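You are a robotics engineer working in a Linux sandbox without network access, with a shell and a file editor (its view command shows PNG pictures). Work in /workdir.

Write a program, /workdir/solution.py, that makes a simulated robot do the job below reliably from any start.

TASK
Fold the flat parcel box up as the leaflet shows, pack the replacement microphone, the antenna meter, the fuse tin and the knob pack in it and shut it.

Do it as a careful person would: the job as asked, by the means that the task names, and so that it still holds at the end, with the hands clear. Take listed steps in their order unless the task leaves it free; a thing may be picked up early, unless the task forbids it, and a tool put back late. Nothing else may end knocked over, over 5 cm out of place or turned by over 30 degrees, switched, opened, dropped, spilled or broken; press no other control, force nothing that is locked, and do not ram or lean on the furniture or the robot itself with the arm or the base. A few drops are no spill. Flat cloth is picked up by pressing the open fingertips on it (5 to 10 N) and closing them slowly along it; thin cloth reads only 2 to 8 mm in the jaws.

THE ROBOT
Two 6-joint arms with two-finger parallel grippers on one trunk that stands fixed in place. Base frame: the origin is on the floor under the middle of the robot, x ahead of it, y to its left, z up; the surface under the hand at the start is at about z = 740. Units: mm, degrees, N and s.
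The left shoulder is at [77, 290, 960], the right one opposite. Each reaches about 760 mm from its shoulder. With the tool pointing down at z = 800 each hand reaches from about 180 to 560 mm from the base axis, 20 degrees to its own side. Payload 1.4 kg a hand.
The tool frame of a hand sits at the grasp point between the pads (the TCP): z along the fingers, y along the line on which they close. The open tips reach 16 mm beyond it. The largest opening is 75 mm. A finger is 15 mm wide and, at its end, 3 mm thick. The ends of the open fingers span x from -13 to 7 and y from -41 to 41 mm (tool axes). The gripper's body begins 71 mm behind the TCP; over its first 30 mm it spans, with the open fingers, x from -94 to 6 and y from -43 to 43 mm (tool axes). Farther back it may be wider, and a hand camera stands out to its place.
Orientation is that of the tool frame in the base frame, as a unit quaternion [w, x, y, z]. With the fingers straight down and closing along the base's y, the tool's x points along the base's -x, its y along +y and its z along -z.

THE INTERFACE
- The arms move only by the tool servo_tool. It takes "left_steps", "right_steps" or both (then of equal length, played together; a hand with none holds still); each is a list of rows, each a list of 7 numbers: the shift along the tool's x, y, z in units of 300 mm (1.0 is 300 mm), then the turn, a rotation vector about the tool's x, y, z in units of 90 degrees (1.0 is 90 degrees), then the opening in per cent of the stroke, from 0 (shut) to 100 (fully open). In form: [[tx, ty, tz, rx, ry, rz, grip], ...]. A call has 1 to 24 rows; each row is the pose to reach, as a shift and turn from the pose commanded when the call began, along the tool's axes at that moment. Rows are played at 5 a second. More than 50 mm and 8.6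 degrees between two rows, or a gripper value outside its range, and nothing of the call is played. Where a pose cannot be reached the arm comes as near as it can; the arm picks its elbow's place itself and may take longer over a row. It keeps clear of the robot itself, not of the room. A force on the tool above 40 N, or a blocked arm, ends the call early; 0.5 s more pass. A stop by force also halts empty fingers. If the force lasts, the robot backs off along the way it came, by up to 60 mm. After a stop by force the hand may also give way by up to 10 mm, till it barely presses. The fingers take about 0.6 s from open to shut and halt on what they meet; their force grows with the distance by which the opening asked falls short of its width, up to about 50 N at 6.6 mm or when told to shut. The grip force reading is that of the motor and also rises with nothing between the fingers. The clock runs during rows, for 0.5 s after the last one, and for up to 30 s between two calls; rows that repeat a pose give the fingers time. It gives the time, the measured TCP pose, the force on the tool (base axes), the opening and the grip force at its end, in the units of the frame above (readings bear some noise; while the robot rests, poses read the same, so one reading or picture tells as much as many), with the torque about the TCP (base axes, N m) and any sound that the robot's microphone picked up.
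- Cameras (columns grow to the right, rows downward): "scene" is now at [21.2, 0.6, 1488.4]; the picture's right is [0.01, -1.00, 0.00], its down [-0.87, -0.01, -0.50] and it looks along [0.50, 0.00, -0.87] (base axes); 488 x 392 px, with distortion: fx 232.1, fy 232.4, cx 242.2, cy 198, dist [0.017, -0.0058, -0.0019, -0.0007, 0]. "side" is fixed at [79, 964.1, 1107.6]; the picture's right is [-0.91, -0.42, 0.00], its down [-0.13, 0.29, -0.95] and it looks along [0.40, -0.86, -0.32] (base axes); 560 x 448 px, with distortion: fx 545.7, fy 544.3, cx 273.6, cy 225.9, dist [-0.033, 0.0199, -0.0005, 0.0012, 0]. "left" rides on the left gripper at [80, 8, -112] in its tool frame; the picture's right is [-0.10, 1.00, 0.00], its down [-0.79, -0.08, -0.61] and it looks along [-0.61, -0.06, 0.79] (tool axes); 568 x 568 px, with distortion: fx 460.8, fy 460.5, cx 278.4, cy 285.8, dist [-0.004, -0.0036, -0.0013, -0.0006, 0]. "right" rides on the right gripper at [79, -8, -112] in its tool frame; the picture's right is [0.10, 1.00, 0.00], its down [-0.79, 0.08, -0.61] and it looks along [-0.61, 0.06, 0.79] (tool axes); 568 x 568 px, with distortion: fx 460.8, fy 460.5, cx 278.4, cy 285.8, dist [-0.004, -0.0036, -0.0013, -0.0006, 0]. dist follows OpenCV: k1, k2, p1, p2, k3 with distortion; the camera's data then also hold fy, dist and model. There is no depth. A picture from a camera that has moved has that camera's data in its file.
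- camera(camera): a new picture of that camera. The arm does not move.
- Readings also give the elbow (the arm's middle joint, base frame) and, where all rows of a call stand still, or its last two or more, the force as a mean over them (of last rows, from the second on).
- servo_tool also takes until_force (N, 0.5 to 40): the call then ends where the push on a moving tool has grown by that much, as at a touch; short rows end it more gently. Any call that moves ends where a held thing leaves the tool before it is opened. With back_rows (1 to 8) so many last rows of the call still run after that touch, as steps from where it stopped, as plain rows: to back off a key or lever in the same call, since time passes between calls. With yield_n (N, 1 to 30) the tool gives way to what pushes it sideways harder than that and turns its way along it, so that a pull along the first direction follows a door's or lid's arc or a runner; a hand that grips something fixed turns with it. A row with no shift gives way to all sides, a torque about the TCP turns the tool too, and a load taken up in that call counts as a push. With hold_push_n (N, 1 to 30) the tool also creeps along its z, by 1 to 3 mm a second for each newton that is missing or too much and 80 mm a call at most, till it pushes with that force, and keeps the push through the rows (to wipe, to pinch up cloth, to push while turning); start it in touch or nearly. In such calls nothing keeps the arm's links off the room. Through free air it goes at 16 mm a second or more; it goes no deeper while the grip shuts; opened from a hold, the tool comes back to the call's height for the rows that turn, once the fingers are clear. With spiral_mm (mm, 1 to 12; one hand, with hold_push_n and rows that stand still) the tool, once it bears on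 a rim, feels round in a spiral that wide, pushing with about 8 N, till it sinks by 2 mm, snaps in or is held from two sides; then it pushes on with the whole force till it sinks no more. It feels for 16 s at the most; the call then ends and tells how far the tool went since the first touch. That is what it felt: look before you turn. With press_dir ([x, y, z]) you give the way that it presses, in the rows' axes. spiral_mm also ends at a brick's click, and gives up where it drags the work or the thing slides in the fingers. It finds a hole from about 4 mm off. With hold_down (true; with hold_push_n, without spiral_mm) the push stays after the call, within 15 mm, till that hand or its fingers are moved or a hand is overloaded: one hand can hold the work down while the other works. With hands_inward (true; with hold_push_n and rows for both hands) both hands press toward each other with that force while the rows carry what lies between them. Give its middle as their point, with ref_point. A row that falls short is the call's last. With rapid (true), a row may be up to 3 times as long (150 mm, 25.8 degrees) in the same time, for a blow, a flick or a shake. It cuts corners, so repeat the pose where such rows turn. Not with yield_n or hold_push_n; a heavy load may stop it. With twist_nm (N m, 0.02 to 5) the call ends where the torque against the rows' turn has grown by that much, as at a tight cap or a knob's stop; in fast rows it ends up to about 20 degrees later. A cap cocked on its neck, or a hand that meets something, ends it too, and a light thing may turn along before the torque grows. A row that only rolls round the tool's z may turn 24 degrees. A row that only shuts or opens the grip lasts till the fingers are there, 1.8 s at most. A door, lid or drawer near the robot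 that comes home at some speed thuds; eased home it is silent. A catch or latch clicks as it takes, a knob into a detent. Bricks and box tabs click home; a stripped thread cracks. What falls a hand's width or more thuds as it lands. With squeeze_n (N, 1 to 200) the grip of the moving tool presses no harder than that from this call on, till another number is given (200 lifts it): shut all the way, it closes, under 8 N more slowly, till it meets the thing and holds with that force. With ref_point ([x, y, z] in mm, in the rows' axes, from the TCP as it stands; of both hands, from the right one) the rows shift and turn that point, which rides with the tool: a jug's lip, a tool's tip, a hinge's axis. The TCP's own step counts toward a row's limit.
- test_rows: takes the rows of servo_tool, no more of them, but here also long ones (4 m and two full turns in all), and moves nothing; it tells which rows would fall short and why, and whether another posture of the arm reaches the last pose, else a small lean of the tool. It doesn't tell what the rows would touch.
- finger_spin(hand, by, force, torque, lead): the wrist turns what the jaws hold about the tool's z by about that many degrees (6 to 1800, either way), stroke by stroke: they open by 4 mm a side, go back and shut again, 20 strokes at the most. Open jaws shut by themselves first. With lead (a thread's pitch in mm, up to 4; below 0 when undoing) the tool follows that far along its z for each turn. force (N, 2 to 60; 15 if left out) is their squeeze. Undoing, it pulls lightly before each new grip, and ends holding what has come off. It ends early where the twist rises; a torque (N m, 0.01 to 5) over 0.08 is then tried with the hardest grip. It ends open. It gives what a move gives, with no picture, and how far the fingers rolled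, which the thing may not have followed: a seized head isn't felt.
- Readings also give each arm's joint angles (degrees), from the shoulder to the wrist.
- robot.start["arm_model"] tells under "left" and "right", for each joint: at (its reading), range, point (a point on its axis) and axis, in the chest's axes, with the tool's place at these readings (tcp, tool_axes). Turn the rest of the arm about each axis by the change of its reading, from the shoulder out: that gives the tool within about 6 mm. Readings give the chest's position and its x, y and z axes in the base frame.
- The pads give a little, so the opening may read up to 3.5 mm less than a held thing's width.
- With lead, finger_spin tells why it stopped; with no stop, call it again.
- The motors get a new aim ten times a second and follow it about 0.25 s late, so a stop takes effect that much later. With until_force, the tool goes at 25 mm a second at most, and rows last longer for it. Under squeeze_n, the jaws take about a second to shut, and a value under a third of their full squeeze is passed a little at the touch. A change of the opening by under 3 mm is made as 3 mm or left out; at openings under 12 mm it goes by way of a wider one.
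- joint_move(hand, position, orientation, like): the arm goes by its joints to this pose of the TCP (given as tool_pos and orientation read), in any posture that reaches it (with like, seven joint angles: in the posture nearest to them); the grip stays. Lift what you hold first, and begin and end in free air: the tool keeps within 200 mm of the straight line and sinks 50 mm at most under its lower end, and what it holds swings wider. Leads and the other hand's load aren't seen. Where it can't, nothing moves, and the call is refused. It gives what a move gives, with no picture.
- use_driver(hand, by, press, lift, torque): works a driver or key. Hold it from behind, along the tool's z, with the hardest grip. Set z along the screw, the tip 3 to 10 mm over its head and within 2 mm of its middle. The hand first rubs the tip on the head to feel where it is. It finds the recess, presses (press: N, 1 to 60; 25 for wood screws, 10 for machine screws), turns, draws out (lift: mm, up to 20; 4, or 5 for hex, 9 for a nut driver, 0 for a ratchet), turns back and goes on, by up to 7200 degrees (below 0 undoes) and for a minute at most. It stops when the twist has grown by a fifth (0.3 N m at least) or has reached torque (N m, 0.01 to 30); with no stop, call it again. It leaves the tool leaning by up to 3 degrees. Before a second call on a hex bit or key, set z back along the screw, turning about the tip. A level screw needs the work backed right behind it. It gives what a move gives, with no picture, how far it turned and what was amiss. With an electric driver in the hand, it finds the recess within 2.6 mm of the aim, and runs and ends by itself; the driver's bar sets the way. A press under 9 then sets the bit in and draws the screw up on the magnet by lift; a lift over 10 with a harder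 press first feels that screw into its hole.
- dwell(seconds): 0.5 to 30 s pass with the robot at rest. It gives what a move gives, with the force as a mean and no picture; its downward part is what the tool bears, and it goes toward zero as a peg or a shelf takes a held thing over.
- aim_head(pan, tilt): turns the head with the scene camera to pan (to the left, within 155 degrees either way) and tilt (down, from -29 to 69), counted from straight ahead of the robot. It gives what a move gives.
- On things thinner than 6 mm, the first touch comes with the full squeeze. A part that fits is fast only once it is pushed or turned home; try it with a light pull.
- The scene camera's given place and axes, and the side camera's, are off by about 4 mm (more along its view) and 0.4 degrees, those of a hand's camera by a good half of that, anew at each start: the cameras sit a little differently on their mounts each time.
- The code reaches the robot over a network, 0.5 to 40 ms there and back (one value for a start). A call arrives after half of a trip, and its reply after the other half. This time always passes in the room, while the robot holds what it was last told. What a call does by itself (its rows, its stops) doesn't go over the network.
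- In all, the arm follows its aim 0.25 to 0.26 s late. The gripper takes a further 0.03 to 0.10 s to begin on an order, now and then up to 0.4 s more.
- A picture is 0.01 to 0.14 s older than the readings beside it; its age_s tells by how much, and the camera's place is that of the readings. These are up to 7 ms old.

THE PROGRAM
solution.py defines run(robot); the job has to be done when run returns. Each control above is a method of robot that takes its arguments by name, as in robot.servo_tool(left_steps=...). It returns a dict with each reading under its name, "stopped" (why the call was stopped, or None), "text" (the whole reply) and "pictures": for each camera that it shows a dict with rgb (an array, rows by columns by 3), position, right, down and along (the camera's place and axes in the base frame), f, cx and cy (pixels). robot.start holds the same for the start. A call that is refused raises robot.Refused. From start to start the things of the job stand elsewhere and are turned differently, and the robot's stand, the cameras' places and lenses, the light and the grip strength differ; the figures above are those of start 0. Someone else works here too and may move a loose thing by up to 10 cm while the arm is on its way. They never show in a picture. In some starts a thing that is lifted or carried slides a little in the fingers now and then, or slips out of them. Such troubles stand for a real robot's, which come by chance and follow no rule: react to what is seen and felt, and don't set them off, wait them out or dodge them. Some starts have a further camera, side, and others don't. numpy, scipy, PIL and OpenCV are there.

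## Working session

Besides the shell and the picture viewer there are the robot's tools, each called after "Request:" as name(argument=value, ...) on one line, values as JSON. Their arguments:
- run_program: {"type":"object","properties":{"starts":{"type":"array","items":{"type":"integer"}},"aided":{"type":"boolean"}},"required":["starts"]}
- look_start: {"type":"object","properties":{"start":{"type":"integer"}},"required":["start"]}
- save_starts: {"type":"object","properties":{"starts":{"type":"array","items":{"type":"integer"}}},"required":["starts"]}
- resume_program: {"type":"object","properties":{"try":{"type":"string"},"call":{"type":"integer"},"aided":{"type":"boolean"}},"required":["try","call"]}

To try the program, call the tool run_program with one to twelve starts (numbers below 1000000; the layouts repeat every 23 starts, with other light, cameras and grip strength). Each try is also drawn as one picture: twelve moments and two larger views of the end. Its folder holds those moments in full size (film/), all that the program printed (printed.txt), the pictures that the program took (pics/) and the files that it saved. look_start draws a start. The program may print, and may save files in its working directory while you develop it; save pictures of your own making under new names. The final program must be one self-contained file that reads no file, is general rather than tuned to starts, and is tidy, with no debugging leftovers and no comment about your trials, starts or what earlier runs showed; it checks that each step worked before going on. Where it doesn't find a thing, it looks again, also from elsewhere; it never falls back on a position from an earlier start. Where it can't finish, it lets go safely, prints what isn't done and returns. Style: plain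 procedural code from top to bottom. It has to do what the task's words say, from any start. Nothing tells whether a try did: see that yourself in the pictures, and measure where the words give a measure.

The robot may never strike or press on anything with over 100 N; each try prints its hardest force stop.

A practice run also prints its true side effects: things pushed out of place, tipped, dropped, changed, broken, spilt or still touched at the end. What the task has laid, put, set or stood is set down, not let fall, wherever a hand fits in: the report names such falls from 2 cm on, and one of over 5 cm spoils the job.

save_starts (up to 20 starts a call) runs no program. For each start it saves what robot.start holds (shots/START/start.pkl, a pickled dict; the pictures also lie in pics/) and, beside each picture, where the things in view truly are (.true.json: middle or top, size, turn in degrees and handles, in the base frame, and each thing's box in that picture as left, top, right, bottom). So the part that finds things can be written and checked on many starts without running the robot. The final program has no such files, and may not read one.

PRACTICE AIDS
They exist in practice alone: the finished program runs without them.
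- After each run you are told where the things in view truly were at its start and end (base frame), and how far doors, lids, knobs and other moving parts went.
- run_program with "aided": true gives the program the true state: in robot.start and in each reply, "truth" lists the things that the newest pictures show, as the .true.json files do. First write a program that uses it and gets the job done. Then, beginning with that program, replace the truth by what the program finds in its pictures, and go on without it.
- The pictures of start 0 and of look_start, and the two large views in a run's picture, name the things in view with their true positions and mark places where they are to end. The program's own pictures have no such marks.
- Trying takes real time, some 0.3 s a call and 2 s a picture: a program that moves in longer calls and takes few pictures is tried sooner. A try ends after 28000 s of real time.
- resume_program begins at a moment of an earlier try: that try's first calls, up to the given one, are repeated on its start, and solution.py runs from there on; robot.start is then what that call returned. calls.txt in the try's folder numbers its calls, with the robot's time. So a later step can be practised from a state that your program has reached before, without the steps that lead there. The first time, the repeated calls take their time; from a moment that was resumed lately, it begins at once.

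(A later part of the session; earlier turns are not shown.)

```bash
cd /workdir && cat src/c_see.py src/d_survey.py
```

```text
# ---------------------------------------------------------------- the box

def mirrored(half):
    return half + [(-u, v) for u, v in half[::-1]]


# Box frame: u away from the robot, v toward the lid, z up from the table.
# Each panel: its parent, a point of its crease, the crease's axis and its outline on the flat blank.
PANELS = {
    'base': (None, None, None, mirrored([(96.5, -79), (96.5, 79)])),
    'front': ('base', (0, -79), (-1, 0), mirrored([(97, -140.2), (97, -79)])),
    'top': ('front', (0, -140.2), (-1, 0), mirrored([(93.7, -146.7), (93.7, -140.2)])),
    'inner': ('top', (0, -146.7), (-1, 0), mirrored(
        [(37, -205.5), (38, -208.5), (68, -208.5), (69, -205.5), (91, -205.5), (93.5, -146.7)])),
    'back': ('base', (0, 79), (1, 0), mirrored([(97, 79), (97, 140.2)])),
    'lid': ('back', (0, 140.2), (1, 0), mirrored([(91.5, 140.2), (91.5, 288.3)])),
    'flap': ('lid', (0, 288.3), (1, 0), mirrored([(87, 288.3), (76, 341.3)])),
}
for end, e in (('near', -1), ('far', 1)):
    PANELS[end + ' side'] = ('base', (96.5 * e, 0), (0, -e),
                             [(u * e, v) for u, v in [(96.5, -75.8), (157.6, -75.8), (157.6, 75.8), (96.5, 75.8)]])
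    for wall, w in (('front', -1), ('back', 1)):
        PANELS['%s %s ear' % (end, wall)] = (end + ' side', (0, 75.8 * w), (w, 0), [
            (u * e, v * w) for u, v in [(99, 75.8), (155.5, 75.8), (155.5, 115), (145.5, 135.6), (99, 135.6)]])
    PANELS[end + ' wing'] = ('lid', (91.5 * e, 0), (0, -e), [(u * e, v) for u, v in [
        (91.5, 146.5), (102, 148), (114, 156), (128, 174), (145, 204), (145, 261), (91.5, 282)]])
BLANK = np.array(mirrored([
    (0, -205.5), (37, -205.5), (38, -208.5), (68, -208.5), (69, -205.5), (91, -205.5), (93.7, -140.2),
    (97, -140.2), (97, -135.6), (145.5, -135.6), (155.5, -115), (155.5, -75.8), (157.6, -75.8), (157.6, 75.8),
    (155.5, 75.8), (155.5, 115), (145.5, 135.6), (97, 135.6), (97, 140.2), (91.5, 140.2), (91.5, 146.5),
    (102, 148), (114, 156), (128, 174), (145, 204), (145, 261), (91.5, 282), (91.5, 288.3), (87, 288.3),
    (76, 341.3), (0, 341.3)]))
CREASES = [[(-96, -79), (96, -79)], [(-96, 79), (96, 79)], [(-96, 140.2), (96, 140.2)], [(-90, 288.3), (90, 288.3)]]
for e in (-1, 1):
    CREASES += [[(96.5 * e, -76), (96.5 * e, 76)], [(91.5 * e, 150), (91.5 * e, 280)],
                [(36 * e, -71.4), (70 * e, -71.4)]]
    for w in (-1, 1):
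        CREASES += [[(100 * e, 75.8 * w), (154 * e, 75.8 * w)], [(98.3 * e, 78 * w), (98.3 * e, 134 * w)]]
CARD = 2.7


def heading(pose=None):
    return rot(Z, (S['box'] if pose is None else pose)[2])


def way(u, v, z):
    return heading() @ [u, v, z]


def to_room(points, pose=None):
    pose = S['box'] if pose is None else pose
    return np.asarray(points, float) @ heading(pose).T + [pose[0], pose[1], TABLE]


def place(u, v, z):
    return to_room([u, v, z])


def along_line(corners, step):
    """Points along a line of corners on the flat blank, with the normal to the right of each."""
    points, normals = [], []
    corners = np.asarray(corners, float)
    for a, b in zip(corners[:-1], corners[1:]):
        length = np.linalg.norm(b - a)
        for s in np.arange(3, length - 2.9, step) if length >= 8 else []:
            points.append([*a + (b - a) * s / length, CARD])
            normals.append([(b - a)[1] / length, -(b - a)[0] / length, 0])
    return np.array(points), np.array(normals)


# ---------------------------------------------------------------- cameras

NAILS = np.array([[5.9, -39.2, 15], [5.9, 39.2, 15]])      # the open fingers' corners that the camera sees


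def hand_mount(hand, error):
    s = SIDE[hand]
    right = unit([-.098 * s, .995, 0])
    along = unit([-.6126, -.06 * s, .7882])
    return error[:3] + [80, 8 * s, -112.3], turn(error[3:]) @ np.array([right, np.cross(along, right), along]).T


def hand_camera(hand, q, arm=None):
    """True place and axes of a hand's camera at the joint readings q."""
    arm = arm or ARM[hand]
    p, R = forward(hand, q + arm['offset'])[:2]
    spot, axes = hand_mount(hand, arm['mount'])
    return p + arm['shift'] + R @ spot, R @ axes


def nudged(camera, by):
    """A camera shifted and turned about a point near the fingertips."""
    p, C = camera
    R = turn(by[3:])
    return p + 140 * (C[:, 2] - R @ C[:, 2]) + by[:3], R @ C


def project(picture, points, camera=None):
    p, C = camera or picture['camera']
    local = (points - p) @ C
    depth = np.maximum(local[..., 2], 1.)
    x, y = np.clip(local[..., 0] / depth, -2, 2), np.clip(local[..., 1] / depth, -2, 2)
    k1, k2, p1, p2, k3 = picture['dist']
    r2 = x * x + y * y
    bulge = 1 + r2 * (k1 + r2 * (k2 + r2 * k3))
    return np.stack([picture['f'] * (x * bulge + 2 * p1 * x * y + p2 * (r2 + 2 * x * x)) + picture['cx'],
                     picture['fy'] * (y * bulge + p1 * (r2 + 2 * y * y) + 2 * p2 * x * y) + picture['cy']], -1)


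def prepare(picture, name, q=None):
    rgb = gaussian_filter(picture['rgb'].astype(np.float32), (.8, .8, 0))
    light = rgb.mean(-1)
    picture = dict(picture, name=name, q=q, smooth=rgb, light=np.log(light + 5),
                   brown=(rgb[..., 0] - rgb[..., 2]) / (light + 15))
    if name in SIDE:
        dark = cv2.morphologyEx((rgb.max(-1) < 52).astype(np.uint8), cv2.MORPH_OPEN, np.ones((7, 7)))
        picture.update(camera=hand_camera(name, q), hidden=cv2.dilate(dark, np.ones((9, 9))))
    else:
        axes = np.array([picture['right'], picture['down'], picture['along']]).T
        picture.update(camera=(np.array(picture['position']), axes), hidden=np.zeros(light.shape, np.uint8))
    return picture


def photo(name):
    picture = call('camera', camera=name)['pictures'][name]
    return prepare(picture, name, joints(name) if name in SIDE else None)


def sample(image, pixels):
    return map_coordinates(image, [pixels[..., 1], pixels[..., 0]], order=1, mode='nearest')


def in_view(picture, pixels, border=6):
    return ((pixels > border) & (pixels < np.array(picture['light'].shape[::-1]) - 1 - border)).all(-1)


def card_mask(picture):
    """+1 where the picture shows card, -1 where it shows something else, 0 where the fingers hide it."""
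    return np.where(picture['hidden'] > 0, 0, np.where(picture['brown'] > .33, 1, -1)).astype(np.float32)


def overhead(picture, image, xs, ys, height=0.):
    """An image redrawn as seen from above, one pixel for each of the places xs by ys."""
    grid = np.stack(np.meshgrid(xs, ys, [TABLE + height], indexing='ij'), -1)[:, :, 0]
    pixels = project(picture, grid).astype(np.float32)
    return cv2.remap(image, pixels[..., 0], pixels[..., 1], cv2.INTER_LINEAR)


def match_blank(picture, yaws):
    """The pose at which the blank's outline best covers the card in a picture, and the share covered."""
    xs, ys = np.arange(-300, 1200, 4.), np.arange(-900, 1300, 4.)
    seen = overhead(picture, card_mask(picture), xs, ys, CARD)
    best = (-np.inf, None)
    for yaw in yaws:
        shape = np.zeros((191, 191), np.uint8)
        corners = (BLANK @ rot(Z, yaw)[:2, :2].T)[:, ::-1] / 4 + 95
        cv2.fillPoly(shape, [np.round(corners).astype(np.int32)], 1)
        pattern = 2. * shape - cv2.dilate(shape, np.ones((11, 11)))
        score = cv2.matchTemplate(seen, pattern.astype(np.float32), cv2.TM_CCORR) / shape.sum()
        i, j = np.unravel_index(score.argmax(), score.shape)
        best = max(best, (score[i, j], (xs[i + 95], ys[j + 95], yaw)), key=lambda pair: pair[0])
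    return np.array(best[1], float), best[0]


def find_marks(picture, camera, points, normals, reach, line):
    """Search across the blank's rim (or, with line, its creases) for where the picture shows it."""
    at = project(picture, points, camera)
    tangent = project(picture, points + np.cross(Z, normals), camera) - at
    tangent /= np.linalg.norm(tangent, axis=1, keepdims=True) + 1e-9
    across = tangent[:, ::-1] * [1, -1]
    across *= np.sign(((project(picture, points + normals, camera) - at) * across).sum(1, keepdims=True))
    s = np.arange(-reach - 6, reach + 6.1, .5)
    strip = (at[:, None, None] + across[:, None, None] * s[:, None, None]
             + tangent[:, None, None] * np.arange(-3, 3.1, 1.5)[:, None])
    if line:
        strength = gaussian_filter1d(sample(picture['light'], strip).mean(-1), 5, order=2) / .0003
    else:
        card = picture['brown'] * np.exp(picture['light'] / 2)
        strength = -gaussian_filter1d(sample(card, strip).mean(-1), 2, order=1) / .12
    strength[sample(picture['hidden'], strip).any(-1)] = 0
    strength[:, :12] = strength[:, -12:] = 0
    k = (strength * np.exp(-.5 * (s / reach) ** 2)).argmax(1)
    before, peak, after = (strength[np.arange(len(k)), k + i] for i in (-1, 0, 1))
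    good = in_view(picture, at) & (peak > 1) & (np.minimum(before, after) > 0)
    shift = s[k] + np.clip((after - before) / np.maximum(2 * peak - before - after, 1e-6), -2, 2) / 4
    return good, at + across * shift[:, None], across * (.6 if line else 1)


def blank_marks(picture, camera, pose, reach):
    """Points of the flat blank, the pixels where they are seen and the direction in which that is known."""
    groups = [along_line(BLANK, 4)]
    if reach <= 12 and picture['name'] in SIDE:
        groups.append([np.vstack(part) for part in zip(*(along_line(line, 6) for line in CREASES))])
    found = []
    for line, (points, normals) in enumerate(groups):
        good, pixels, across = find_marks(picture, camera, to_room(points, pose), normals @ heading(pose).T, reach, line)
        found.append((points[good], pixels[good], across[good]))
    return [np.vstack(part) for part in zip(*found)]


def misfit(picture, camera, pose, marks):
    points, pixels, across = marks
    return ((project(picture, to_room(points, pose), camera) - pixels) * across).sum(1)


def fit_view(picture, pose):
    """Marks of the flat blank in a hand's picture whose camera may be some degrees off, or None."""
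    weights = cv2.resize(card_mask(picture), None, fx=.25, fy=.25, interpolation=cv2.INTER_AREA)
    rim = to_room(along_line(BLANK, 4)[0], pose)
    trials = []
    for spin in range(-9, 10, 3):
        camera = nudged(picture['camera'], np.r_[0, 0, 0, picture['camera'][1][:, 2] * spin])
        shape = np.zeros(np.array(weights.shape) + 48, np.uint8)
        cv2.fillPoly(shape, [np.round(project(picture, rim, camera) / 4 + 24).astype(np.int32)], 1)
        score = cv2.matchTemplate(shape.astype(np.float32), weights, cv2.TM_CCORR)
        trials.append((score.max(), spin, np.array(np.unravel_index(score.argmax(), score.shape)) - 24))
    _, spin, shift = max(trials, key=lambda trial: trial[0])
    p, C = picture['camera']
    tilt = C @ [-np.degrees(4 * shift[0] / picture['f']), np.degrees(4 * shift[1] / picture['f']), spin]
    by = np.r_[140 * (turn(tilt) @ C[:, 2] - C[:, 2]), tilt]
    for reach in (24, 16, 12, 8, 5, 4):
        marks = blank_marks(picture, nudged(picture['camera'], by), pose, reach)
        by = least_squares(lambda x: np.r_[misfit(picture, nudged(picture['camera'], x), pose, marks),
                                           x[:3] / 10, x[3:] / 4],
                           by, loss='cauchy', f_scale=max(.7, reach / 6)).x
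    errors = np.abs(misfit(picture, nudged(picture['camera'], by), pose, marks))
    return marks if len(errors) > 90 and np.median(errors) < .5 else None


def find_nails(hand, pictures):
    """The pixels of the open fingers' corners, from several pictures with changing background."""
    if len(pictures) < 4:
        return None
    light = np.percentile([picture['smooth'].mean(-1) for picture in pictures], 70, axis=0)
    seen = []
    for x, y in project(pictures[0], NAILS, hand_mount(hand, np.zeros(6))).astype(int):
        patch = cv2.resize(light[y - 30:y + 40, x - 30:x + 30], None, fx=4, fy=4, interpolation=cv2.INTER_CUBIC)
        dark, bright = np.percentile(patch, 5), np.median(patch[:20])
        rows, columns = np.nonzero(patch < (dark + bright) / 2)
        if bright < 2 * dark or rows.min() < 8:
            return None
        top = rows <= rows.min() + 10
        seen.append([x - 30.4 + columns[top].mean() / 4, y - 30.4 + rows.min() / 4])
    return hand, pictures[0], np.array(seen)


def calibrate(hands, views):
    """Fit the joints' offsets, the arms' places, the cameras' mounts and the blank's pose to the views."""
    spread = np.r_[[1.] * 3, [3.] * 3, 12, 2.5, 8, [1.5] * 3, [.25] * 3]

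    nails = [find_nails(hand, [picture for picture, marks in views if picture['name'] == hand]) for hand in hands]
    nails = [found for found in nails if found]

    def unpack(x):
        return {hand: dict(offset=y[:6], shift=y[6:9], mount=y[9:])
                for hand, y in zip(hands, x[3:].reshape(-1, 15))}

    def errors(x):
        arms = unpack(x)
        parts = [misfit(picture, hand_camera(picture['name'], picture['q'], arms[picture['name']]), x[:3], marks)
                 for picture, marks in views if picture['name'] in hands]
        parts += [8 * (project(picture, NAILS, hand_mount(hand, arms[hand]['mount'])) - seen).ravel()
                  for hand, picture, seen in nails]
        known = np.r_[(x[:3] - S['first seen']) / [6, 6, 1], (x[3:].reshape(-1, 15) / spread).ravel()]
        return np.r_[np.concatenate(parts) / 8, known]

    x = np.r_[S['box'], np.concatenate([ARM[hand][key] for hand in hands for key in ('offset', 'shift', 'mount')])]
    x = least_squares(errors, x, loss='soft_l1').x
    S['box'] = x[:3]
    for hand, values in unpack(x).items():
        ARM[hand].update(values)
    return np.median(np.abs(errors(x))) * 8


# ---------------------------------------------------------------- looking round

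def leaning(hand, p, spin=0., pitch=0., roll=0.):
    """Tool axes at p: pointing down, pitched away from the shoulder, rolled and spun about the fingers."""
    azimuth = np.degrees(np.arctan2(p[1] - 300 * SIDE[hand], p[0] - 60))
    return rot(Z, azimuth) @ rot(Y, -pitch) @ rot(X, roll) @ rot(Z, spin) @ DOWN


def park(hand):
    p = np.array([250., 470 * SIDE[hand], 920])
    swing(hand, p, leaning(hand, p), 75)


def viewpoint(hand, target, spin, pitch, roll, distance, clearance):
    """A reachable tool pose, clear of the table and the robot, from which the hand's camera sees the target."""
    for more in (0, 10, 20, 30, 40, -10):
        R = leaning(hand, target, spin, pitch + more, roll)
        for back in range(distance, distance + 130, 20):
            p = target - R @ (unit([-.42, 0, .91]) * back + [80, 0, -112])
            hull = HULL @ R.T + p
            clear = hull[:, 2].min() > TABLE + clearance and ((hull[:, 0] > 190) | (hull[:, 2] > 930)).all()
            if clear and solve(hand, p, R)[1] > 6:
                return p + R @ TIP, R
    return None


def go_over(hand, p, R, gap=None, height=60):
    """Swing to a pose in free air, first rising as far as is needed to keep that height on the way."""
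    for _ in range(8):
        start, goal = ARM[hand]['q'], solve(hand, p - R @ TIP, R)[0]
        poses = [true_pose(hand, start + (goal - start) * share) for share in np.linspace(0, 1, 9)]
        lows = [(HULL @ axes.T + at)[:, 2].min() for at, axes in poses]
        if min(lows) > min(TABLE + height, lows[-1] - 5):
            break
        at, axes = poses[0]
        if solve(hand, at + 25 * Z, axes)[1] < 1:
            break
        move(hand, (at + axes @ TIP + 25 * Z, axes))
    return swing(hand, p, R, gap)


def find_blank():
    for pan in (15, 35, -5):
        call('aim_head', pan=pan, tilt=62)
        picture = photo('scene')
        pose, share = match_blank(picture, range(-90, 91, 3))
        if share > .5:
            for reach in (4, 3, 2):
                marks = blank_marks(picture, picture['camera'], pose, reach)
                pose = least_squares(lambda x: misfit(picture, picture['camera'], x, marks), pose,
                                     loss='cauchy', f_scale=.4).x
            S['box'] = S['first seen'] = pose
            return picture
    raise GiveUp('the flat box was not found')


VIEWS = {       # place looked at (u, v), then spin, pitch and roll of the hand
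    'left': [(-40, 130, 0, 0, 0), (30, 140, -80, 0, 0), (-60, -70, -80, -20, 0), (40, -110, 0, 20, -25),
             (-40, -110, 80, 0, 0), (40, 110, 80, 35, 0), (40, 120, 0, 15, 25), (0, -120, 0, 0, 0),
             (0, 200, 40, 10, 0), (-20, -100, -40, 10, 0)],
    'right': [(0, -140, 0, 0, 0), (-40, -120, 75, 20, 0), (0, -90, 0, 45, 20), (30, -120, -75, 20, 0),
              (0, -120, 0, 25, -25), (-30, -110, 40, 45, -15), (-20, -130, -40, 10, 0), (0, -100, -30, 40, 0),
              (20, -130, 30, 15, 15)],
}


def learn_arms():
    """The readings are some degrees off: find the true joint angles from pictures of the flat blank."""
    views, done = [], []
    for hand in SIDE:
        count = 0
        for u, v, *angles in VIEWS[hand]:
            pose = viewpoint(hand, place(u, v, 0), *angles, 250, 60)
            if pose is None or count == 7:
                continue
            go_over(hand, *pose, 75)
            settle(hand, within=3)
            picture = photo(hand)
            marks = fit_view(picture, S['box'])
            if marks:
                views.append((picture, marks))
                count += 1
                error = calibrate(done + [hand], views)
        if count < 4 or error > 2:
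            raise GiveUp('the %s arm could not be calibrated' % hand)
        print(hand, count, error)
        done.append(hand)
        park(hand)
```

```bash
cd /workdir && cat src/e_fold.py src/dbg.py dev/x11.py
```

```text
# ---------------------------------------------------------------- folding

def reachable(hand, p, R, point=TIP, room=2.):
    """Whether the arm reaches this pose with its hand clear of the robot's stand."""
    at = p - R @ point
    hull = HULL @ R.T + at
    return solve(hand, at, R)[1] > room and ((hull[:, 0] > 175) | (hull[:, 2] > 905)).all()


def fingertip(R, toward, gap):
    """The tool point at the end of that finger which lies toward a direction."""
    return TIP + np.sign(R[:, 1] @ toward) * Y * gap / 2


def rise(hand, by=60., gap=None):
    move(hand, (where(hand) + by * Z, None), gap=gap)


def tilted(camera, toward=X, degrees=0.):
    """Tool axes with the camera on one side and the hand leaning over toward a level direction."""
    return rot(np.cross(Z, toward), degrees) @ frame(-Z, camera)


def touch_down(hand, p, press, point=TIP):
    """Lower a tool point slowly onto a surface at about p and press on it. Gives the place where it rests."""
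    move(hand, (p + 5 * Z, None), point=point, step=3)
    move(hand, (p - 3 * Z, None), point=point, step=1.5, force=(0, 0, -press / 3))
    p = np.r_[p[:2], where(hand, point)[2]]
    move(hand, (p, None), point=point, force=(0, 0, -press), rows=5)
    return p


def hold_down(hand, p, R, gap=75, press=20):
    """Pin the card to the table with the fingertips."""
    go_over(hand, p + 90 * Z, R, gap, 85)
    move(hand, (p + 14 * Z, R))
    settle(hand, within=2)
    touch_down(hand, p + 3 * Z, press)


def lift_edge(hand, crease, out, length, camera, now, goal=44, back=0, squeeze=8, press=12):
    """Press one fingertip beside a crease, close the other on the panel's edge and roll the hand inward."""
    rolled = lambda roll: rot(np.cross(out, Z), roll) @ tilted(camera, camera, back)
    inner = lambda gap: fingertip(rolled(0), -out, gap)
    width = length * np.cos(np.radians(now)) + 1.5 * np.sin(np.radians(now))
    gap = min(74., width + 13)
    foot = crease - 5 * out + 3 * Z
    go_over(hand, foot + 85 * Z + out * gap / 2, rolled(-2.5), gap, 85)
    move(hand, (foot + 25 * Z, None), point=inner(gap))
    move(hand, (foot + 10 * Z, rolled(-2.5)), point=inner(gap), step=15)
    settle(hand, inner(gap))
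    photo(hand)
    foot = touch_down(hand, foot, press, inner(gap))
    st(hand, 'press', inner(gap))
    hold = dict(force=(0, 0, -press))
    foot = foot + 2 * out
    rows = []
    for g in np.linspace(gap, width + 1, 4)[1:]:
        rows += plan(hand, [(foot, None)], point=inner(g), gap=g, rows=2, **hold)
    play({hand: rows}, squeeze_n=200)
    move(hand, (None, None), point=inner(g), gap=0, squeeze=squeeze, rest=2, **hold)
    gap = opening(hand)
    st(hand, 'sq', inner(gap))
    most = max([roll for roll in range(10, goal + 1) if reachable(hand, foot, rolled(roll), inner(gap))])
    move(hand, (foot, rolled(most)), point=inner(gap), angle=2.5, rest=10, **hold)
    st(hand, 'roll %d' % most, inner(opening(hand)))
    gap = opening(hand)
    move(hand, (foot, rolled(max(0, .62 * most - .38 * now - 7))), point=inner(gap), angle=5, **hold)
    st(hand, 'back', inner(gap))
    move(hand, (foot + 3 * Z, None), point=inner(75), gap=75, rest=2)
    move(hand, (foot + 8 * Z - 3 * out, rolled(0)), (foot + (now + most * .7 + 20) * Z - 3 * out, None), point=inner(75))
    st(hand, 'clear')


def side_pose(e, v, angle, up=22.):
    """The tool's pose with its fingers along a side wall that stands at this angle."""
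    a = np.radians(angle)
    return place(e * (96.5 + up * np.cos(a)), v, 1.5 + up * np.sin(a)), tilted(way(0, -1, 0), way(e, 0, 0), 90 - angle)


def stand_side(hand, e, v, now, lean, pose=None):
    """Take a side wall by its faces, slide the blank to a new pose by it, and fold it well past upright."""
    out = way(e, 0, 0)
    p, R = side_pose(e, v, 90 - lean)
    aside = 43 * np.sin(np.radians(90 - lean - now)) / np.cos(np.radians(lean)) * out
    go_over(hand, p + aside - 45 * R[:, 2], R, 50, 40)
    move(hand, (p + aside, R), step=12)
    settle(hand, within=2)
    st(hand, 'around')
    move(hand, (None, None), gap=0, squeeze=25, rest=4)
    st(hand, 'gripped')
    S['box'] = S['box'] + [*aside[:2], 0]
    move(hand, side_pose(e, v, 90), angle=4)
    st(hand, 'upright')
    if pose is not None:
        before, stops = S['box'].copy(), []
        for share in np.linspace(0, 1, 7)[1:]:
            S['box'] = before + (np.array(pose) - before) * share
            stops.append(side_pose(e, v, 90))
        move(hand, *stops, step=12, angle=3)
        st(hand, 'carried')
    most = max(angle for angle in range(90, 142) if reachable(hand, *side_pose(e, v, angle), room=0))
    move(hand, *[side_pose(e, v, angle) for angle in np.linspace(90, most, 6)[1:]], angle=4, rest=1)
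    st(hand, 'over %d' % most)
    call('dwell', seconds=6)
    st(hand, 'waited')
    move(hand, *[side_pose(e, v, angle) for angle in np.linspace(most, .62 * most - 5, 6)[1:]], angle=5)
    settle(hand, within=2)
    st(hand, 'back')
    move(hand, (None, None), gap=40, rest=1)
    move(hand, side_pose(e, v, .62 * most - 5, 85))
    st(hand, 'rest')


def raise_side(e, pose=None):
    hand, v = 'left', 20
    for _ in range(5):
        now = tang('left side' if e < 0 else 'right side')
        lean = max(a for a in range(-10, 26) if a == -10 or all(
            reachable(hand, p + 20 * way(e, 0, 0), R) for p, R in (side_pose(e, v, 90 - a), side_pose(e, v, 90 - a, 67))))
        print('now', now, 'lean', lean)
        if now > 20 and now + lean > 42:
            break
        lift_edge(hand, place(96.5 * e, v, 0), way(e, 0, 0), 61, way(0, -1, 0), now)
        oracle()
    stand_side(hand, e, v, now, min(lean, 90 - now), pose)
    oracle()


def sweep_side(e, now, v=20, most=150):
    """With the blank held down, draw a side wall up and over with the pad of the outer finger."""
    hand, out = 'left', way(e, 0, 0)
    R = tilted(way(0, -1, 0), way(0, 1, 0), 12)
    pad = fingertip(R, out, 75)
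    drop = np.clip(61 * np.sin(np.radians(now)) - 4, 0, 18)

    def tip(angle, wide=0.):
        c, s = np.cos(np.radians(angle)), np.sin(np.radians(angle))
        if angle < 90:
            return place(e * (96.5 + 61 * c + 1.5 * s + wide), v, max(4., 61 * s - drop)), R
        return place(e * (96.5 + (61 - drop) * c + 1.5 * s + wide), v, (61 - drop) * s - 1.5 * c + 1.5), R

    go_over(hand, tip(now, 9)[0] + R @ (TIP - pad) + (95 - tip(now)[0][2] + TABLE) * Z, R, 75, 85)
    photo(hand)
    move(hand, tip(now, 9), point=pad, step=15)
    settle(hand, pad, 2)
    st(hand, 'behind', pad)
    def normal(angle):
        slope = np.radians(np.interp(angle, (45, 90, 180), (90, 90, 180)))
        return way(-e * np.sin(slope), 0, np.cos(slope))

    rows = plan(hand, [tip(now)], pad, step=3, force=3.5 * normal(now), rest=2)
    for angle in np.arange(most, now, -5)[::-1]:
        rows += plan(hand, [tip(angle)], pad, force=3.3 * normal(angle))
    play({hand: rows})
    for force in np.arange(4.5, 12, 1.2):
        u, _, z = heading().T @ (where(hand, pad) - place(96.5 * e, v, 1.5))
        angle = np.degrees(np.arctan2(z, e * u)) + 2
        st(hand, 'over %.1f' % angle, pad)
        if angle > most - 1.5:
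            break
        move(hand, (None, None), point=pad, force=force * normal(most), rest=1)
    call('dwell', seconds=6)
    st(hand, 'waited', pad)
    move(hand, *[tip(angle) for angle in np.linspace(most, 80, 11)[1:]], tip(80, 8), point=pad)
    move(hand, (tip(80, 8)[0] + 50 * Z, R), point=pad)
    photo(hand)
    st(hand, 'rest', pad)


def ear_pose(e, w, angle, side=87, up=38, out=36):
    """The tool's pose with an ear between its fingers."""
    s, a = np.radians([side, angle])
    crease = way(e * np.cos(s), 0, np.sin(s))
    along = way(0, w, 0) * np.cos(a) + way(-e * np.sin(s), 0, np.cos(s)) * np.sin(a)
    return place(e * 96.5, w * 75.8, 1.5) + up * crease + out * along, frame(-crease, e * along)


def fold_ear(e, w, side, now=0, most=142):
    hand = 'left'
    p, R = ear_pose(e, w, now)
    p = ear_pose(e, w, now, side, 46)[0] - 8 * Z
    go_over(hand, p + 50 * Z, R, 44, 85)
    photo(hand)
    move(hand, (p, R), step=12)
    settle(hand, within=2)
    st(hand, 'around')
    move(hand, (None, None), gap=0, squeeze=20, rest=4)
    st(hand, 'gripped')
    move(hand, *[ear_pose(e, w, angle) for angle in np.linspace(now, most, 22)])
    call('dwell', seconds=4)
    st(hand, 'waited')
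    move(hand, *[ear_pose(e, w, angle) for angle in np.linspace(most, .62 * most - 6, 9)[1:]])
    move(hand, (None, None), gap=30, rest=1)
    rise(hand, 45)
    photo(hand)
    st(hand, 'rest')


def hold_at(u, v, azimuth=0, lean=36):
    toward = rot(Z, azimuth) @ way(0, -1, 0)
    hold_down('right', place(u, v, 0), tilted(toward, toward, lean), 0)
    st('right', 'hold')


def front_pose(v, z, lean, u=-10):
    return place(u, v, z), rot(way(0, 1, 0), -15) @ tilted(way(-1, 0, 0), way(0, -1, 0), lean)


def roll_front():
    """Lift the front wall by the inner wall's edge and roll the inner wall over it till the tabs click."""
    hand, inward = 'right', way(0, 1, 0)
    inner = lambda gap: fingertip(front_pose(0, 0, 0)[1], inward, gap)
    go_over(hand, *front_pose(-216, 60, 28), 0, 50)
    photo(hand)
    move(hand, front_pose(-216, 9, 28), step=12)
    settle(hand, within=1.5)
    move(hand, front_pose(-214, 2, 28), step=3)
    st(hand, 'behind')
    move(hand, front_pose(-205, 3, 28), step=3, force=1.5 * inward, rest=1)
    st(hand, 'touch')
    for v, z, f, g in (-197, 28, 1.5, .5), (-180, 55, 1.5, .7), (-150, 80, 1.5, .6), (-115, 95, 1.6, .2), (-79, 98, 1.7, -.5), (-55, 89, 2, -1.8):
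        move(hand, front_pose(v, z, 28), step=6, force=way(0, f, g))
        st(hand, 'lift')
    peek()
    move(hand, front_pose(-46, 79, 28), point=inner(42), gap=42, step=5, force=way(0, 1.5, -2.7))
    st(hand, 'open', inner(42))
    for v, z, lean, gap, g in (-41, 63, 25, 42, -3), (-45, 46, 18, 37, -3), (-55, 34, 10, 28, -2):
        move(hand, front_pose(v, z, lean), point=inner(gap), gap=gap, step=5, angle=3, squeeze=200, force=way(0, 1, g))
        st(hand, 'down', inner(gap))
        peek()
    move(hand, front_pose(-75, 29, 3), gap=0, squeeze=40, step=5, rest=5)
    st(hand, 'squeezed')
    move(hand, (None, None), gap=34, rest=2)
    move(hand, front_pose(-78, 70, 6), front_pose(-90, 100, 20))
    photo(hand)
    st(hand, 'rest')

# ---- dev helpers
import pickle, os, time, sys
np.set_printoptions(precision=1, suppress=True, linewidth=200)
LOG = []; CALLS = []; TRUTH = {}; SHOWN = {}
START = int(os.getcwd().split('start')[-1].split('_')[0]) if 'start' in os.getcwd() else -1
_call = call
def call(name, **a):
    r = _call(name, **a); S['n'] = S.get('n', 0) + 1
    for t in r.get('truth', []): TRUTH[t['name'].replace('flat parcel box', '').strip() or 'box'] = dict(t, at=S['n'])
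    if name == 'servo_tool':
        CALLS.append({h: (ARM[h]['told'], ARM[h]['q'], ARM[h]['way'], joints(h), r[h + '_wrist_force'], r[h + '_moment'], ARM[h]['push']) for h in SIDE})
    extra = [(k, v) for k, v in r.items() if not any(w in k for w in ('tool_pos', 'orientation', 'force', 'moment', 'opening', 'joint', 'elbow', 'chest', 'head', 'truth', 'pictures', 'text', 'stopped', 'taken', 'so far')) and k != 't']
    if extra or r['stopped']: print('  NOTE', S['n'], r['stopped'], extra)
    if name == 'camera':
        c = a['camera']
        if c in r['pictures']: LOG.append(dict(n=S['n'], cam=c, pic=r['pictures'][c], q={h: joints(h) for h in SIDE}, op={h: opening(h) for h in SIDE}, arm=pickle.loads(pickle.dumps(ARM)), truth=dict(TRUTH), tag=S.get('tag'), box=pickle.loads(pickle.dumps(S.get('box')))))
    return r
def dump():
    pickle.dump(LOG, open('log.pkl', 'wb')); pickle.dump(CALLS, open('calls.pkl', 'wb'))
def mark(name):
    pickle.dump(({k: v for k, v in S.items() if k != 'robot'}, ARM, TRUTH), open('ck_%s.pkl' % name, 'wb')); print('MARK', name, 'call', S['n'], 't', S['read']['t'])
def restore(robot, path):
    s, a, t = pickle.load(open(path, 'rb')); S.update(s); ARM.update(a); TRUTH.update(t); S['robot'] = robot
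def ang():
    s = ' '.join(''.join(w[0] for w in k.split()).upper() + '=%d' % t['now'] + ('' if t['at'] == S['n'] else '?') for k, t in sorted(TRUTH.items()) if 'now' in t and abs(t['now'] - SHOWN.get(k, 0)) > 1.2)
    for k, t in TRUTH.items():
        if 'now' in t and abs(t['now'] - SHOWN.get(k, 0)) > 1.2: SHOWN[k] = t['now']
    if 'box' in TRUTH:
        t = TRUTH['box']; s += ' box %s %d %d' % (np.round(t['centre']).astype(int).tolist(), t['yaw'], t['tilt'])
    return s
def st(h, tag='', point=TIP):
    c, B = place(0, 0, 0), heading()
    p, R = true_pose(h, joints(h)); w, Rw = true_pose(h, ARM[h]['q']); r = S['read']
    print(f"[{S['n']}] {tag} {h[0]}", B.T @ (p + R @ point - c), 'e', B.T @ (p + R @ point - w - Rw @ point), 'r', B.T @ turn_of(R @ Rw.T), 'F', np.round(B.T @ r[h + '_wrist_force']).astype(int), 'op', r[h + '_opening'], r[h + '_gripper_force'], ang(), 'ROOM %d' % S['room'] if S.get('room', 99) < 40 else ''); S['room'] = 99
def peek(tag=None):
    S['tag'] = tag
    try: call('camera', camera='side')
    except Exception: call('camera', camera='scene')
    S['tag'] = None
def true_box():
    P = {'left side': (-96.5, 0), 'right side': (96.5, 0), 'front wall': (0, -79), 'back wall': (0, 79)}
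    n = TRUTH['box']['at']
    A = [(0, 0)] + [P[k] for k in P if k in TRUTH and TRUTH[k]['at'] == n]; B = [TRUTH['box']['centre'][:2]] + [TRUTH[k]['pivot'][:2] for k in P if k in TRUTH and TRUTH[k]['at'] == n]
    A = np.array(A, float); B = np.array(B, float)
    return least_squares(lambda x: np.r_[(A @ rot(Z, x[2])[:2, :2].T + x[:2] - B).ravel(), x[2] - TRUTH['box']['yaw']], np.r_[B[0], TRUTH['box']['yaw']]).x
def oracle(first=False):
    peek(); t = true_box()
    if first: S['tie'] = (S['box'].copy(), t)
    a, b = S['tie']
    S['box'] = np.r_[a[:2] + rot(Z, a[2] - b[2])[:2, :2] @ (t - b)[:2], t[2] + a[2] - b[2]]
def tang(k): return TRUTH[k]['now']
def run(robot):
    begin(robot); restore(robot, '/workdir/runs/023_start7/ck_sides.pkl')
    try:
        sweep_side(-1, tang('left side')); oracle()
        sweep_side(1, tang('right side')); oracle()
        mark('sides')
        rise('left', 30); swing('left', place(0, 90, 130), tilted(way(0, 1, 0)))
        rise('right', 40); hold_at(80, -197, 20, 40)
        fold_ear(-1, -1, tang('left side')); oracle()
        swing('left', place(0, 40, 130), tilted(way(0, 1, 0)))
        rise('right', 40); hold_at(-60, -192, -30)
        fold_ear(1, -1, tang('right side')); oracle()
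        fold_ear(-1, 1, tang('left side')); oracle()
        fold_ear(1, 1, tang('right side')); oracle()
        mark('ears')
        rise('right', 60); park('right')
        for _ in range(3):
            now = tang('inner wall')
            if now > 7: break
            lift_edge('left', place(-22, -146, 0), way(0, -1, 0), 59.5, way(-1, 0, 0), now, goal=40, back=12); oracle()
        hold_down('left', place(0, 35, 0), tilted(way(0, 1, 0), way(0, 1, 0), 30), 0); st('left', 'hold')
        mark('held')
        roll_front(); oracle()
        mark('front')
    finally: dump()
```

```bash
cd /workdir && tail -45 runs/026_start7/printed.txt; ls runs/026_start7/pics | tail -30; ls runs
```

```text
[281] waited l [58.8 21.7 21.3] e [-1.2  1.7 -3. ] r [ 0.9 -0.2 -0.3] F [ 5  0 10] op 74.9 0.7 RBE=-16 RFE=-16 RS=143 box [389, 175, 741] -1 0 
[284] rest l [125.   20.   94.3] e [8.4 0.  2.2] r [ 0.2 -1.5  0. ] F [0 0 0] op 74.9 0.0 RBE=-3 RFE=-3 RS=85 box [389, 175, 742] -1 0 
MARK sides call 285 t 407.6
[298] hold r [  72.7 -201.1   -0.2] e [-7.3 -4.1 -4.7] r [-1.   1.   0.4] F [ 1  1 20] op 0.0 38.1  box [389, 175, 742] -1 0 
[303] around l [ -98.9 -111.2   38.2] e [-0.9  0.6 -1.3] r [0.2 0.1 0. ] F [0 0 2] op 43.8 0.1  box [389, 175, 742] -1 0 
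[304] gripped l [ -99.4 -111.4   37.7] e [-1.4  0.4 -1.7] r [ 0.   0.3 -0.2] F [-1  0  2] op 2.4 21.5 LFE=0 box [389, 175, 742] -1 0 
[307] waited l [-76.8 -46.3  39.4] e [-0.5  1.2 -1.2] r [ 0.1  0.1 -0.7] F [ 3  0 -1] op 2.4 22.4 LFE=141 LS=86 box [388, 174, 742] -1 0 
[311] rest l [-52.1 -83.9  87. ] e [ 8.5 -5.1  1.9] r [-0.9 -1.6  0.1] F [-1 -1  0] op 30.4 0.1 LFE=81 box [388, 174, 742] -1 0 
[326] hold r [ -67.1 -195.     0.4] e [-7.1 -3.  -5. ] r [-0.6  1.2 -0.1] F [-2  1 22] op 0.0 39.0  box [389, 175, 742] -1 0 
[335] around l [ 101.1 -113.7   40.1] e [ 0.6 -1.9  0.8] r [-0.2 -0.2 -0.2] F [ 0 -1  0] op 44.4 0.0  box [389, 175, 742] -1 0 
[336] gripped l [ 100.8 -113.9   40.6] e [ 0.4 -2.1  1.2] r [-0.3 -0.2 -0.1] F [3 0 0] op 2.4 25.1 RFE=0 RS=87 box [389, 175, 742] -1 0 
[339] waited l [ 76.3 -45.3  41.6] e [-0.   2.1  1. ] r [-0.1  0.1  0.6] F [ 2  0 -1] op 2.4 24.7 RFE=141 box [389, 175, 742] -1 0 
[343] rest l [ 66.9 -83.2  81.5] e [ 4.2 -2.  -5.6] r [-0.3 -0.7 -0.2] F [-1 -1 -1] op 30.4 0.0 RFE=81 RS=85 box [389, 175, 742] -1 0 
[349] around l [-99.3 112.4  39.1] e [ 0.3  0.6 -0.3] r [ 0.3  0.1 -0.2] F [0 1 2] op 44.4 0.1  box [389, 175, 742] -1 0 
[350] gripped l [-100.6  111.9   38.3] e [-1.   0.1 -1.1] r [ 0.2  0.2 -0.1] F [0 2 2] op 2.4 23.3 LBE=0 box [389, 175, 742] -1 0 
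[353] waited l [-76.7  49.   40.7] e [-0.3  1.6  0.1] r [ 0.6 -0.1  0.4] F [ 3 -1 -2] op 2.4 23.1 LBE=141 box [389, 175, 743] -1 1 
[357] rest l [-54.1  78.8  85. ] e [ 7.9 -1.5 -0.3] r [-0.3 -1.7 -0.1] F [-1  0 -2] op 30.4 0.0 LBE=81 box [389, 175, 742] -1 0 
[364] around l [101.  110.8  39.6] e [ 0.9 -1.   0.3] r [-0.1 -0.2 -0.1] F [-3  1  0] op 44.4 0.1  box [389, 175, 742] -1 0 
[365] gripped l [ 99.4 112.4  39.1] e [-0.7  0.6 -0.2] r [ 0.1  0.2 -0. ] F [-2 -1  0] op 2.4 23.4 RBE=0 RS=87 box [389, 175, 742] -1 0 
[368] waited l [76.7 46.6 40.3] e [ 0.4 -0.8 -0.3] r [-0.  -0.  -0.5] F [ 5 -1  1] op 2.4 23.7 RBE=141 box [389, 175, 742] -1 0 
[372] rest l [66.8 80.8 83.5] e [ 3.6  0.4 -2.8] r [ 0.  -0.5  0.4] F [0 1 0] op 30.4 0.1 RBE=81 RS=85 box [389, 175, 742] -1 0 
MARK ears call 373 t 557.2
[388] press l [ -23.  -142.3    3.5] e [-1.  -1.3 -0.9] r [-0.7  0.6  0.2] F [-2  3 14] op 72.1 0.1  box [388, 173, 742] -1 0 
[390] sq l [ -21.7 -147.     3.8] e [ 0.3 -4.7 -0.6] r [-1.   0.3  0.5] F [ 1 -2  9] op 61.9 6.3  box [388, 171, 742] -1 0 
[392] roll 40 l [ -20.5 -149.8   10. ] e [ 1.5 -2.5  2. ] r [-0.2 -0.8 -0.6] F [ 1  0 16] op 50.8 7.7 IW=31 LFE=83 LS=90 WT=10 box [387, 175, 741] 0 0 
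  NOTE 393 stopped in row 5 (left hand): the held thing left the tool; the commanded pose is now the measured one []
[393] back l [ -18.6 -150.6    4.3] e [0. 0. 0.] r [0. 0. 0.] F [0 1 2] op 39.2 0.5 FW=-1 IW=7 LFE=81 LS=89 WT=-3 box [387, 175, 743] 0 0 
[395] clear l [ -16.4 -176.6   50.2] e [ 5.6  0.9 -2.3] r [-0.6 -0.6  0.2] F [ 0  0 -1] op 74.9 0.0 IW=10 WT=-1 box [387, 174, 742] 0 0 
[404] hold l [-1.2 36.7  4.2] e [-1.2  1.7 -0.8] r [ 0.5  0.2 -0.2] F [ 0 -1 23] op 0.0 0.0 FW=0 box [387, 174, 741] 0 0 
MARK held call 404 t 609.5
[412] behind r [ -12.7 -217.     2.2] e [-2.7 -3.   0.2] r [-0.2  0.4  0.1] F [-4 -3  5] op 0.0 37.7  box [387, 174, 741] 0 0 
[413] touch r [  -4.5 -204.8    6.7] e [5.5 0.2 3.7] r [ 0.9 -0.9 -0.1] F [-3 -5  2] op 0.0 38.3  box [387, 174, 741] 0 0 
[414] lift r [  -3.3 -200.4   27.3] e [ 6.7 -3.4 -0.7] r [-0.4 -0.9 -0.5] F [ 1 -2 -2] op 0.0 37.5 FW=3 IW=17 WT=3 box [387, 174, 741] 0 0 
[415] lift r [  -3.4 -187.4   52.6] e [ 6.6 -7.4 -2.4] r [-1.3 -0.4 -0.8] F [ 0 -5 -2] op 0.0 37.5 FW=9 IW=27 WT=9 box [387, 174, 741] 0 0 
[416] lift r [  -3.3 -156.4   79.4] e [ 6.7 -6.4 -0.6] r [-1.  -0.7 -0.7] F [ 0 -3 -2] op 0.0 37.9 FW=19 IW=42 WT=14 box [387, 174, 741] 0 0 
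[417] lift r [  -2.6 -115.1  101.9] e [ 7.4 -0.1  6.9] r [ 0.8 -1.1 -0.1] F [-4 -6  1] op 0.0 37.4 FW=47 LFE=82 LS=85 RS=84 WT=13 box [387, 174, 741] 0 0 
[418] lift r [ -2.9 -77.3 102.8] e [7.1 1.7 4.8] r [ 0.9 -1.2 -0.2] F [-3 -5  1] op 0.0 38.0 FW=77 IW=31 LFE=87 LS=84 RFE=87 RS=82 WT=7 box [387, 174, 741] 0 0 
[419] lift r [ -3.6 -51.3  97.6] e [6.4 3.7 8.6] r [ 1.4 -1.   0.1] F [-3 -6  2] op 0.0 37.6 FW=90 IW=36 LFE=90 RFE=91 WT=10 box [387, 174, 741] 0 0 
[421] open r [ -5.2 -38.3  92.5] e [ 4.8  7.7 13.5] r [ 2.4 -0.2 -0.1] F [ 0 -1 10] op 42.3 0.8 IW=46 LFE=102 RFE=98 WT=14 box [387, 174, 741] 0 0 ROOM 33
[422] down r [ -5.3 -36.3  89. ] e [ 4.7  4.7 26. ] r [ 2.5 -0.6  0.4] F [-5 -8 12] op 42.3 0.9 FW=92 LFE=109 RFE=104 WT=15 box [387, 174, 741] 0 0 ROOM 39
[424] down r [ -3.7 -37.5  83.1] e [ 6.3  7.5 37.1] r [ 3.1 -1.2  1. ] F [ -6 -10  15] op 37.4 0.0 LFE=118 RFE=108 WT=22 box [387, 174, 741] 0 0 ROOM 36
[426] down r [ -2.1 -41.9  76.5] e [ 7.9 13.1 42.5] r [ 4.1 -1.5  1.3] F [-4 -7 15] op 28.3 0.9 FW=94 IW=43 LFE=120 LS=80 RFE=122 WT=30 box [387, 174, 741] 0 0 ROOM 35
[428] squeezed r [  2.7 -63.4  70.6] e [12.7 11.6 41.6] r [ 3.4 -2.5  0.2] F [-4 -7 11] op 0.0 40.8 IW=36 LFE=113 LS=78 RS=80 WT=40 box [387, 174, 741] 0 0 ROOM 29
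[431] rest r [  -8.1 -101.1   92.7] e [  1.9 -11.1  -7.3] r [-2.5  0.6 -1.4] F [3 3 0] op 33.9 0.1 FW=73 IW=25 LFE=85 RFE=85 WT=22 box [387, 174, 741] 0 0 ROOM 29
MARK front call 432 t 642.3
395_left.json
395_left.png
407_left.json
407_left.png
408_side.json
408_side.png
410_left.json
410_left.png
423_left.json
423_left.png
424_side.json
424_side.png
436_left.json
436_left.png
448_side.json
448_side.png
459_right.json
459_right.png
473_side.json
473_side.png
476_side.json
476_side.png
478_side.json
478_side.png
480_side.json
480_side.png
484_right.json
484_right.png
485_side.json
485_side.png
003_start1
004_start1
005_start7
006_start7
007_start7
008_start12
008_start7
009_start7
010_start7
011_start7
012_start7
013_start7
014_start7
015_start1
015_start14
015_start19
015_start7
016_start7
017_start7
018_start7
019_start7
020_start7
021_start7
022_start7
023_start7
024_start7
025_start7
026_start7
```

View /workdir/start0/pics/000_scene.png

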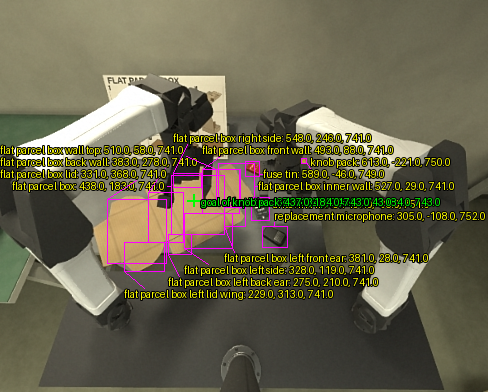

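```bash
cd /workdir && cat mont.py; python - <<'E'
from PIL import Image
import numpy as np
fs=['448','473','476','478','480','485']
ims=[Image.open(f'runs/026_start7/pics/{f}_side.png') for f in fs]
print(ims[0].size)
ims[0].save('v/s448.png')
E
```

```text
import sys
from PIL import Image, ImageDraw
out=sys.argv[1]; cols=int(sys.argv[2]); sc=float(sys.argv[3]); fs=sys.argv[4:]
ims=[Image.open(f).convert('RGB') for f in fs]
ims=[m.resize((int(m.width*sc),int(m.height*sc)),Image.LANCZOS) for m in ims]
W=max(m.width for m in ims);H=max(m.height for m in ims)
rows=(len(ims)+cols-1)//cols
o=Image.new('RGB',(W*cols,H*rows))
for i,m in enumerate(ims):
    ImageDraw.Draw(m).text((3,3),fs[i].split('/')[-1][:-4],fill=(255,255,0))
    o.paste(m,((i%cols)*W,(i//cols)*H))
o.save(out)
(560, 448)
```

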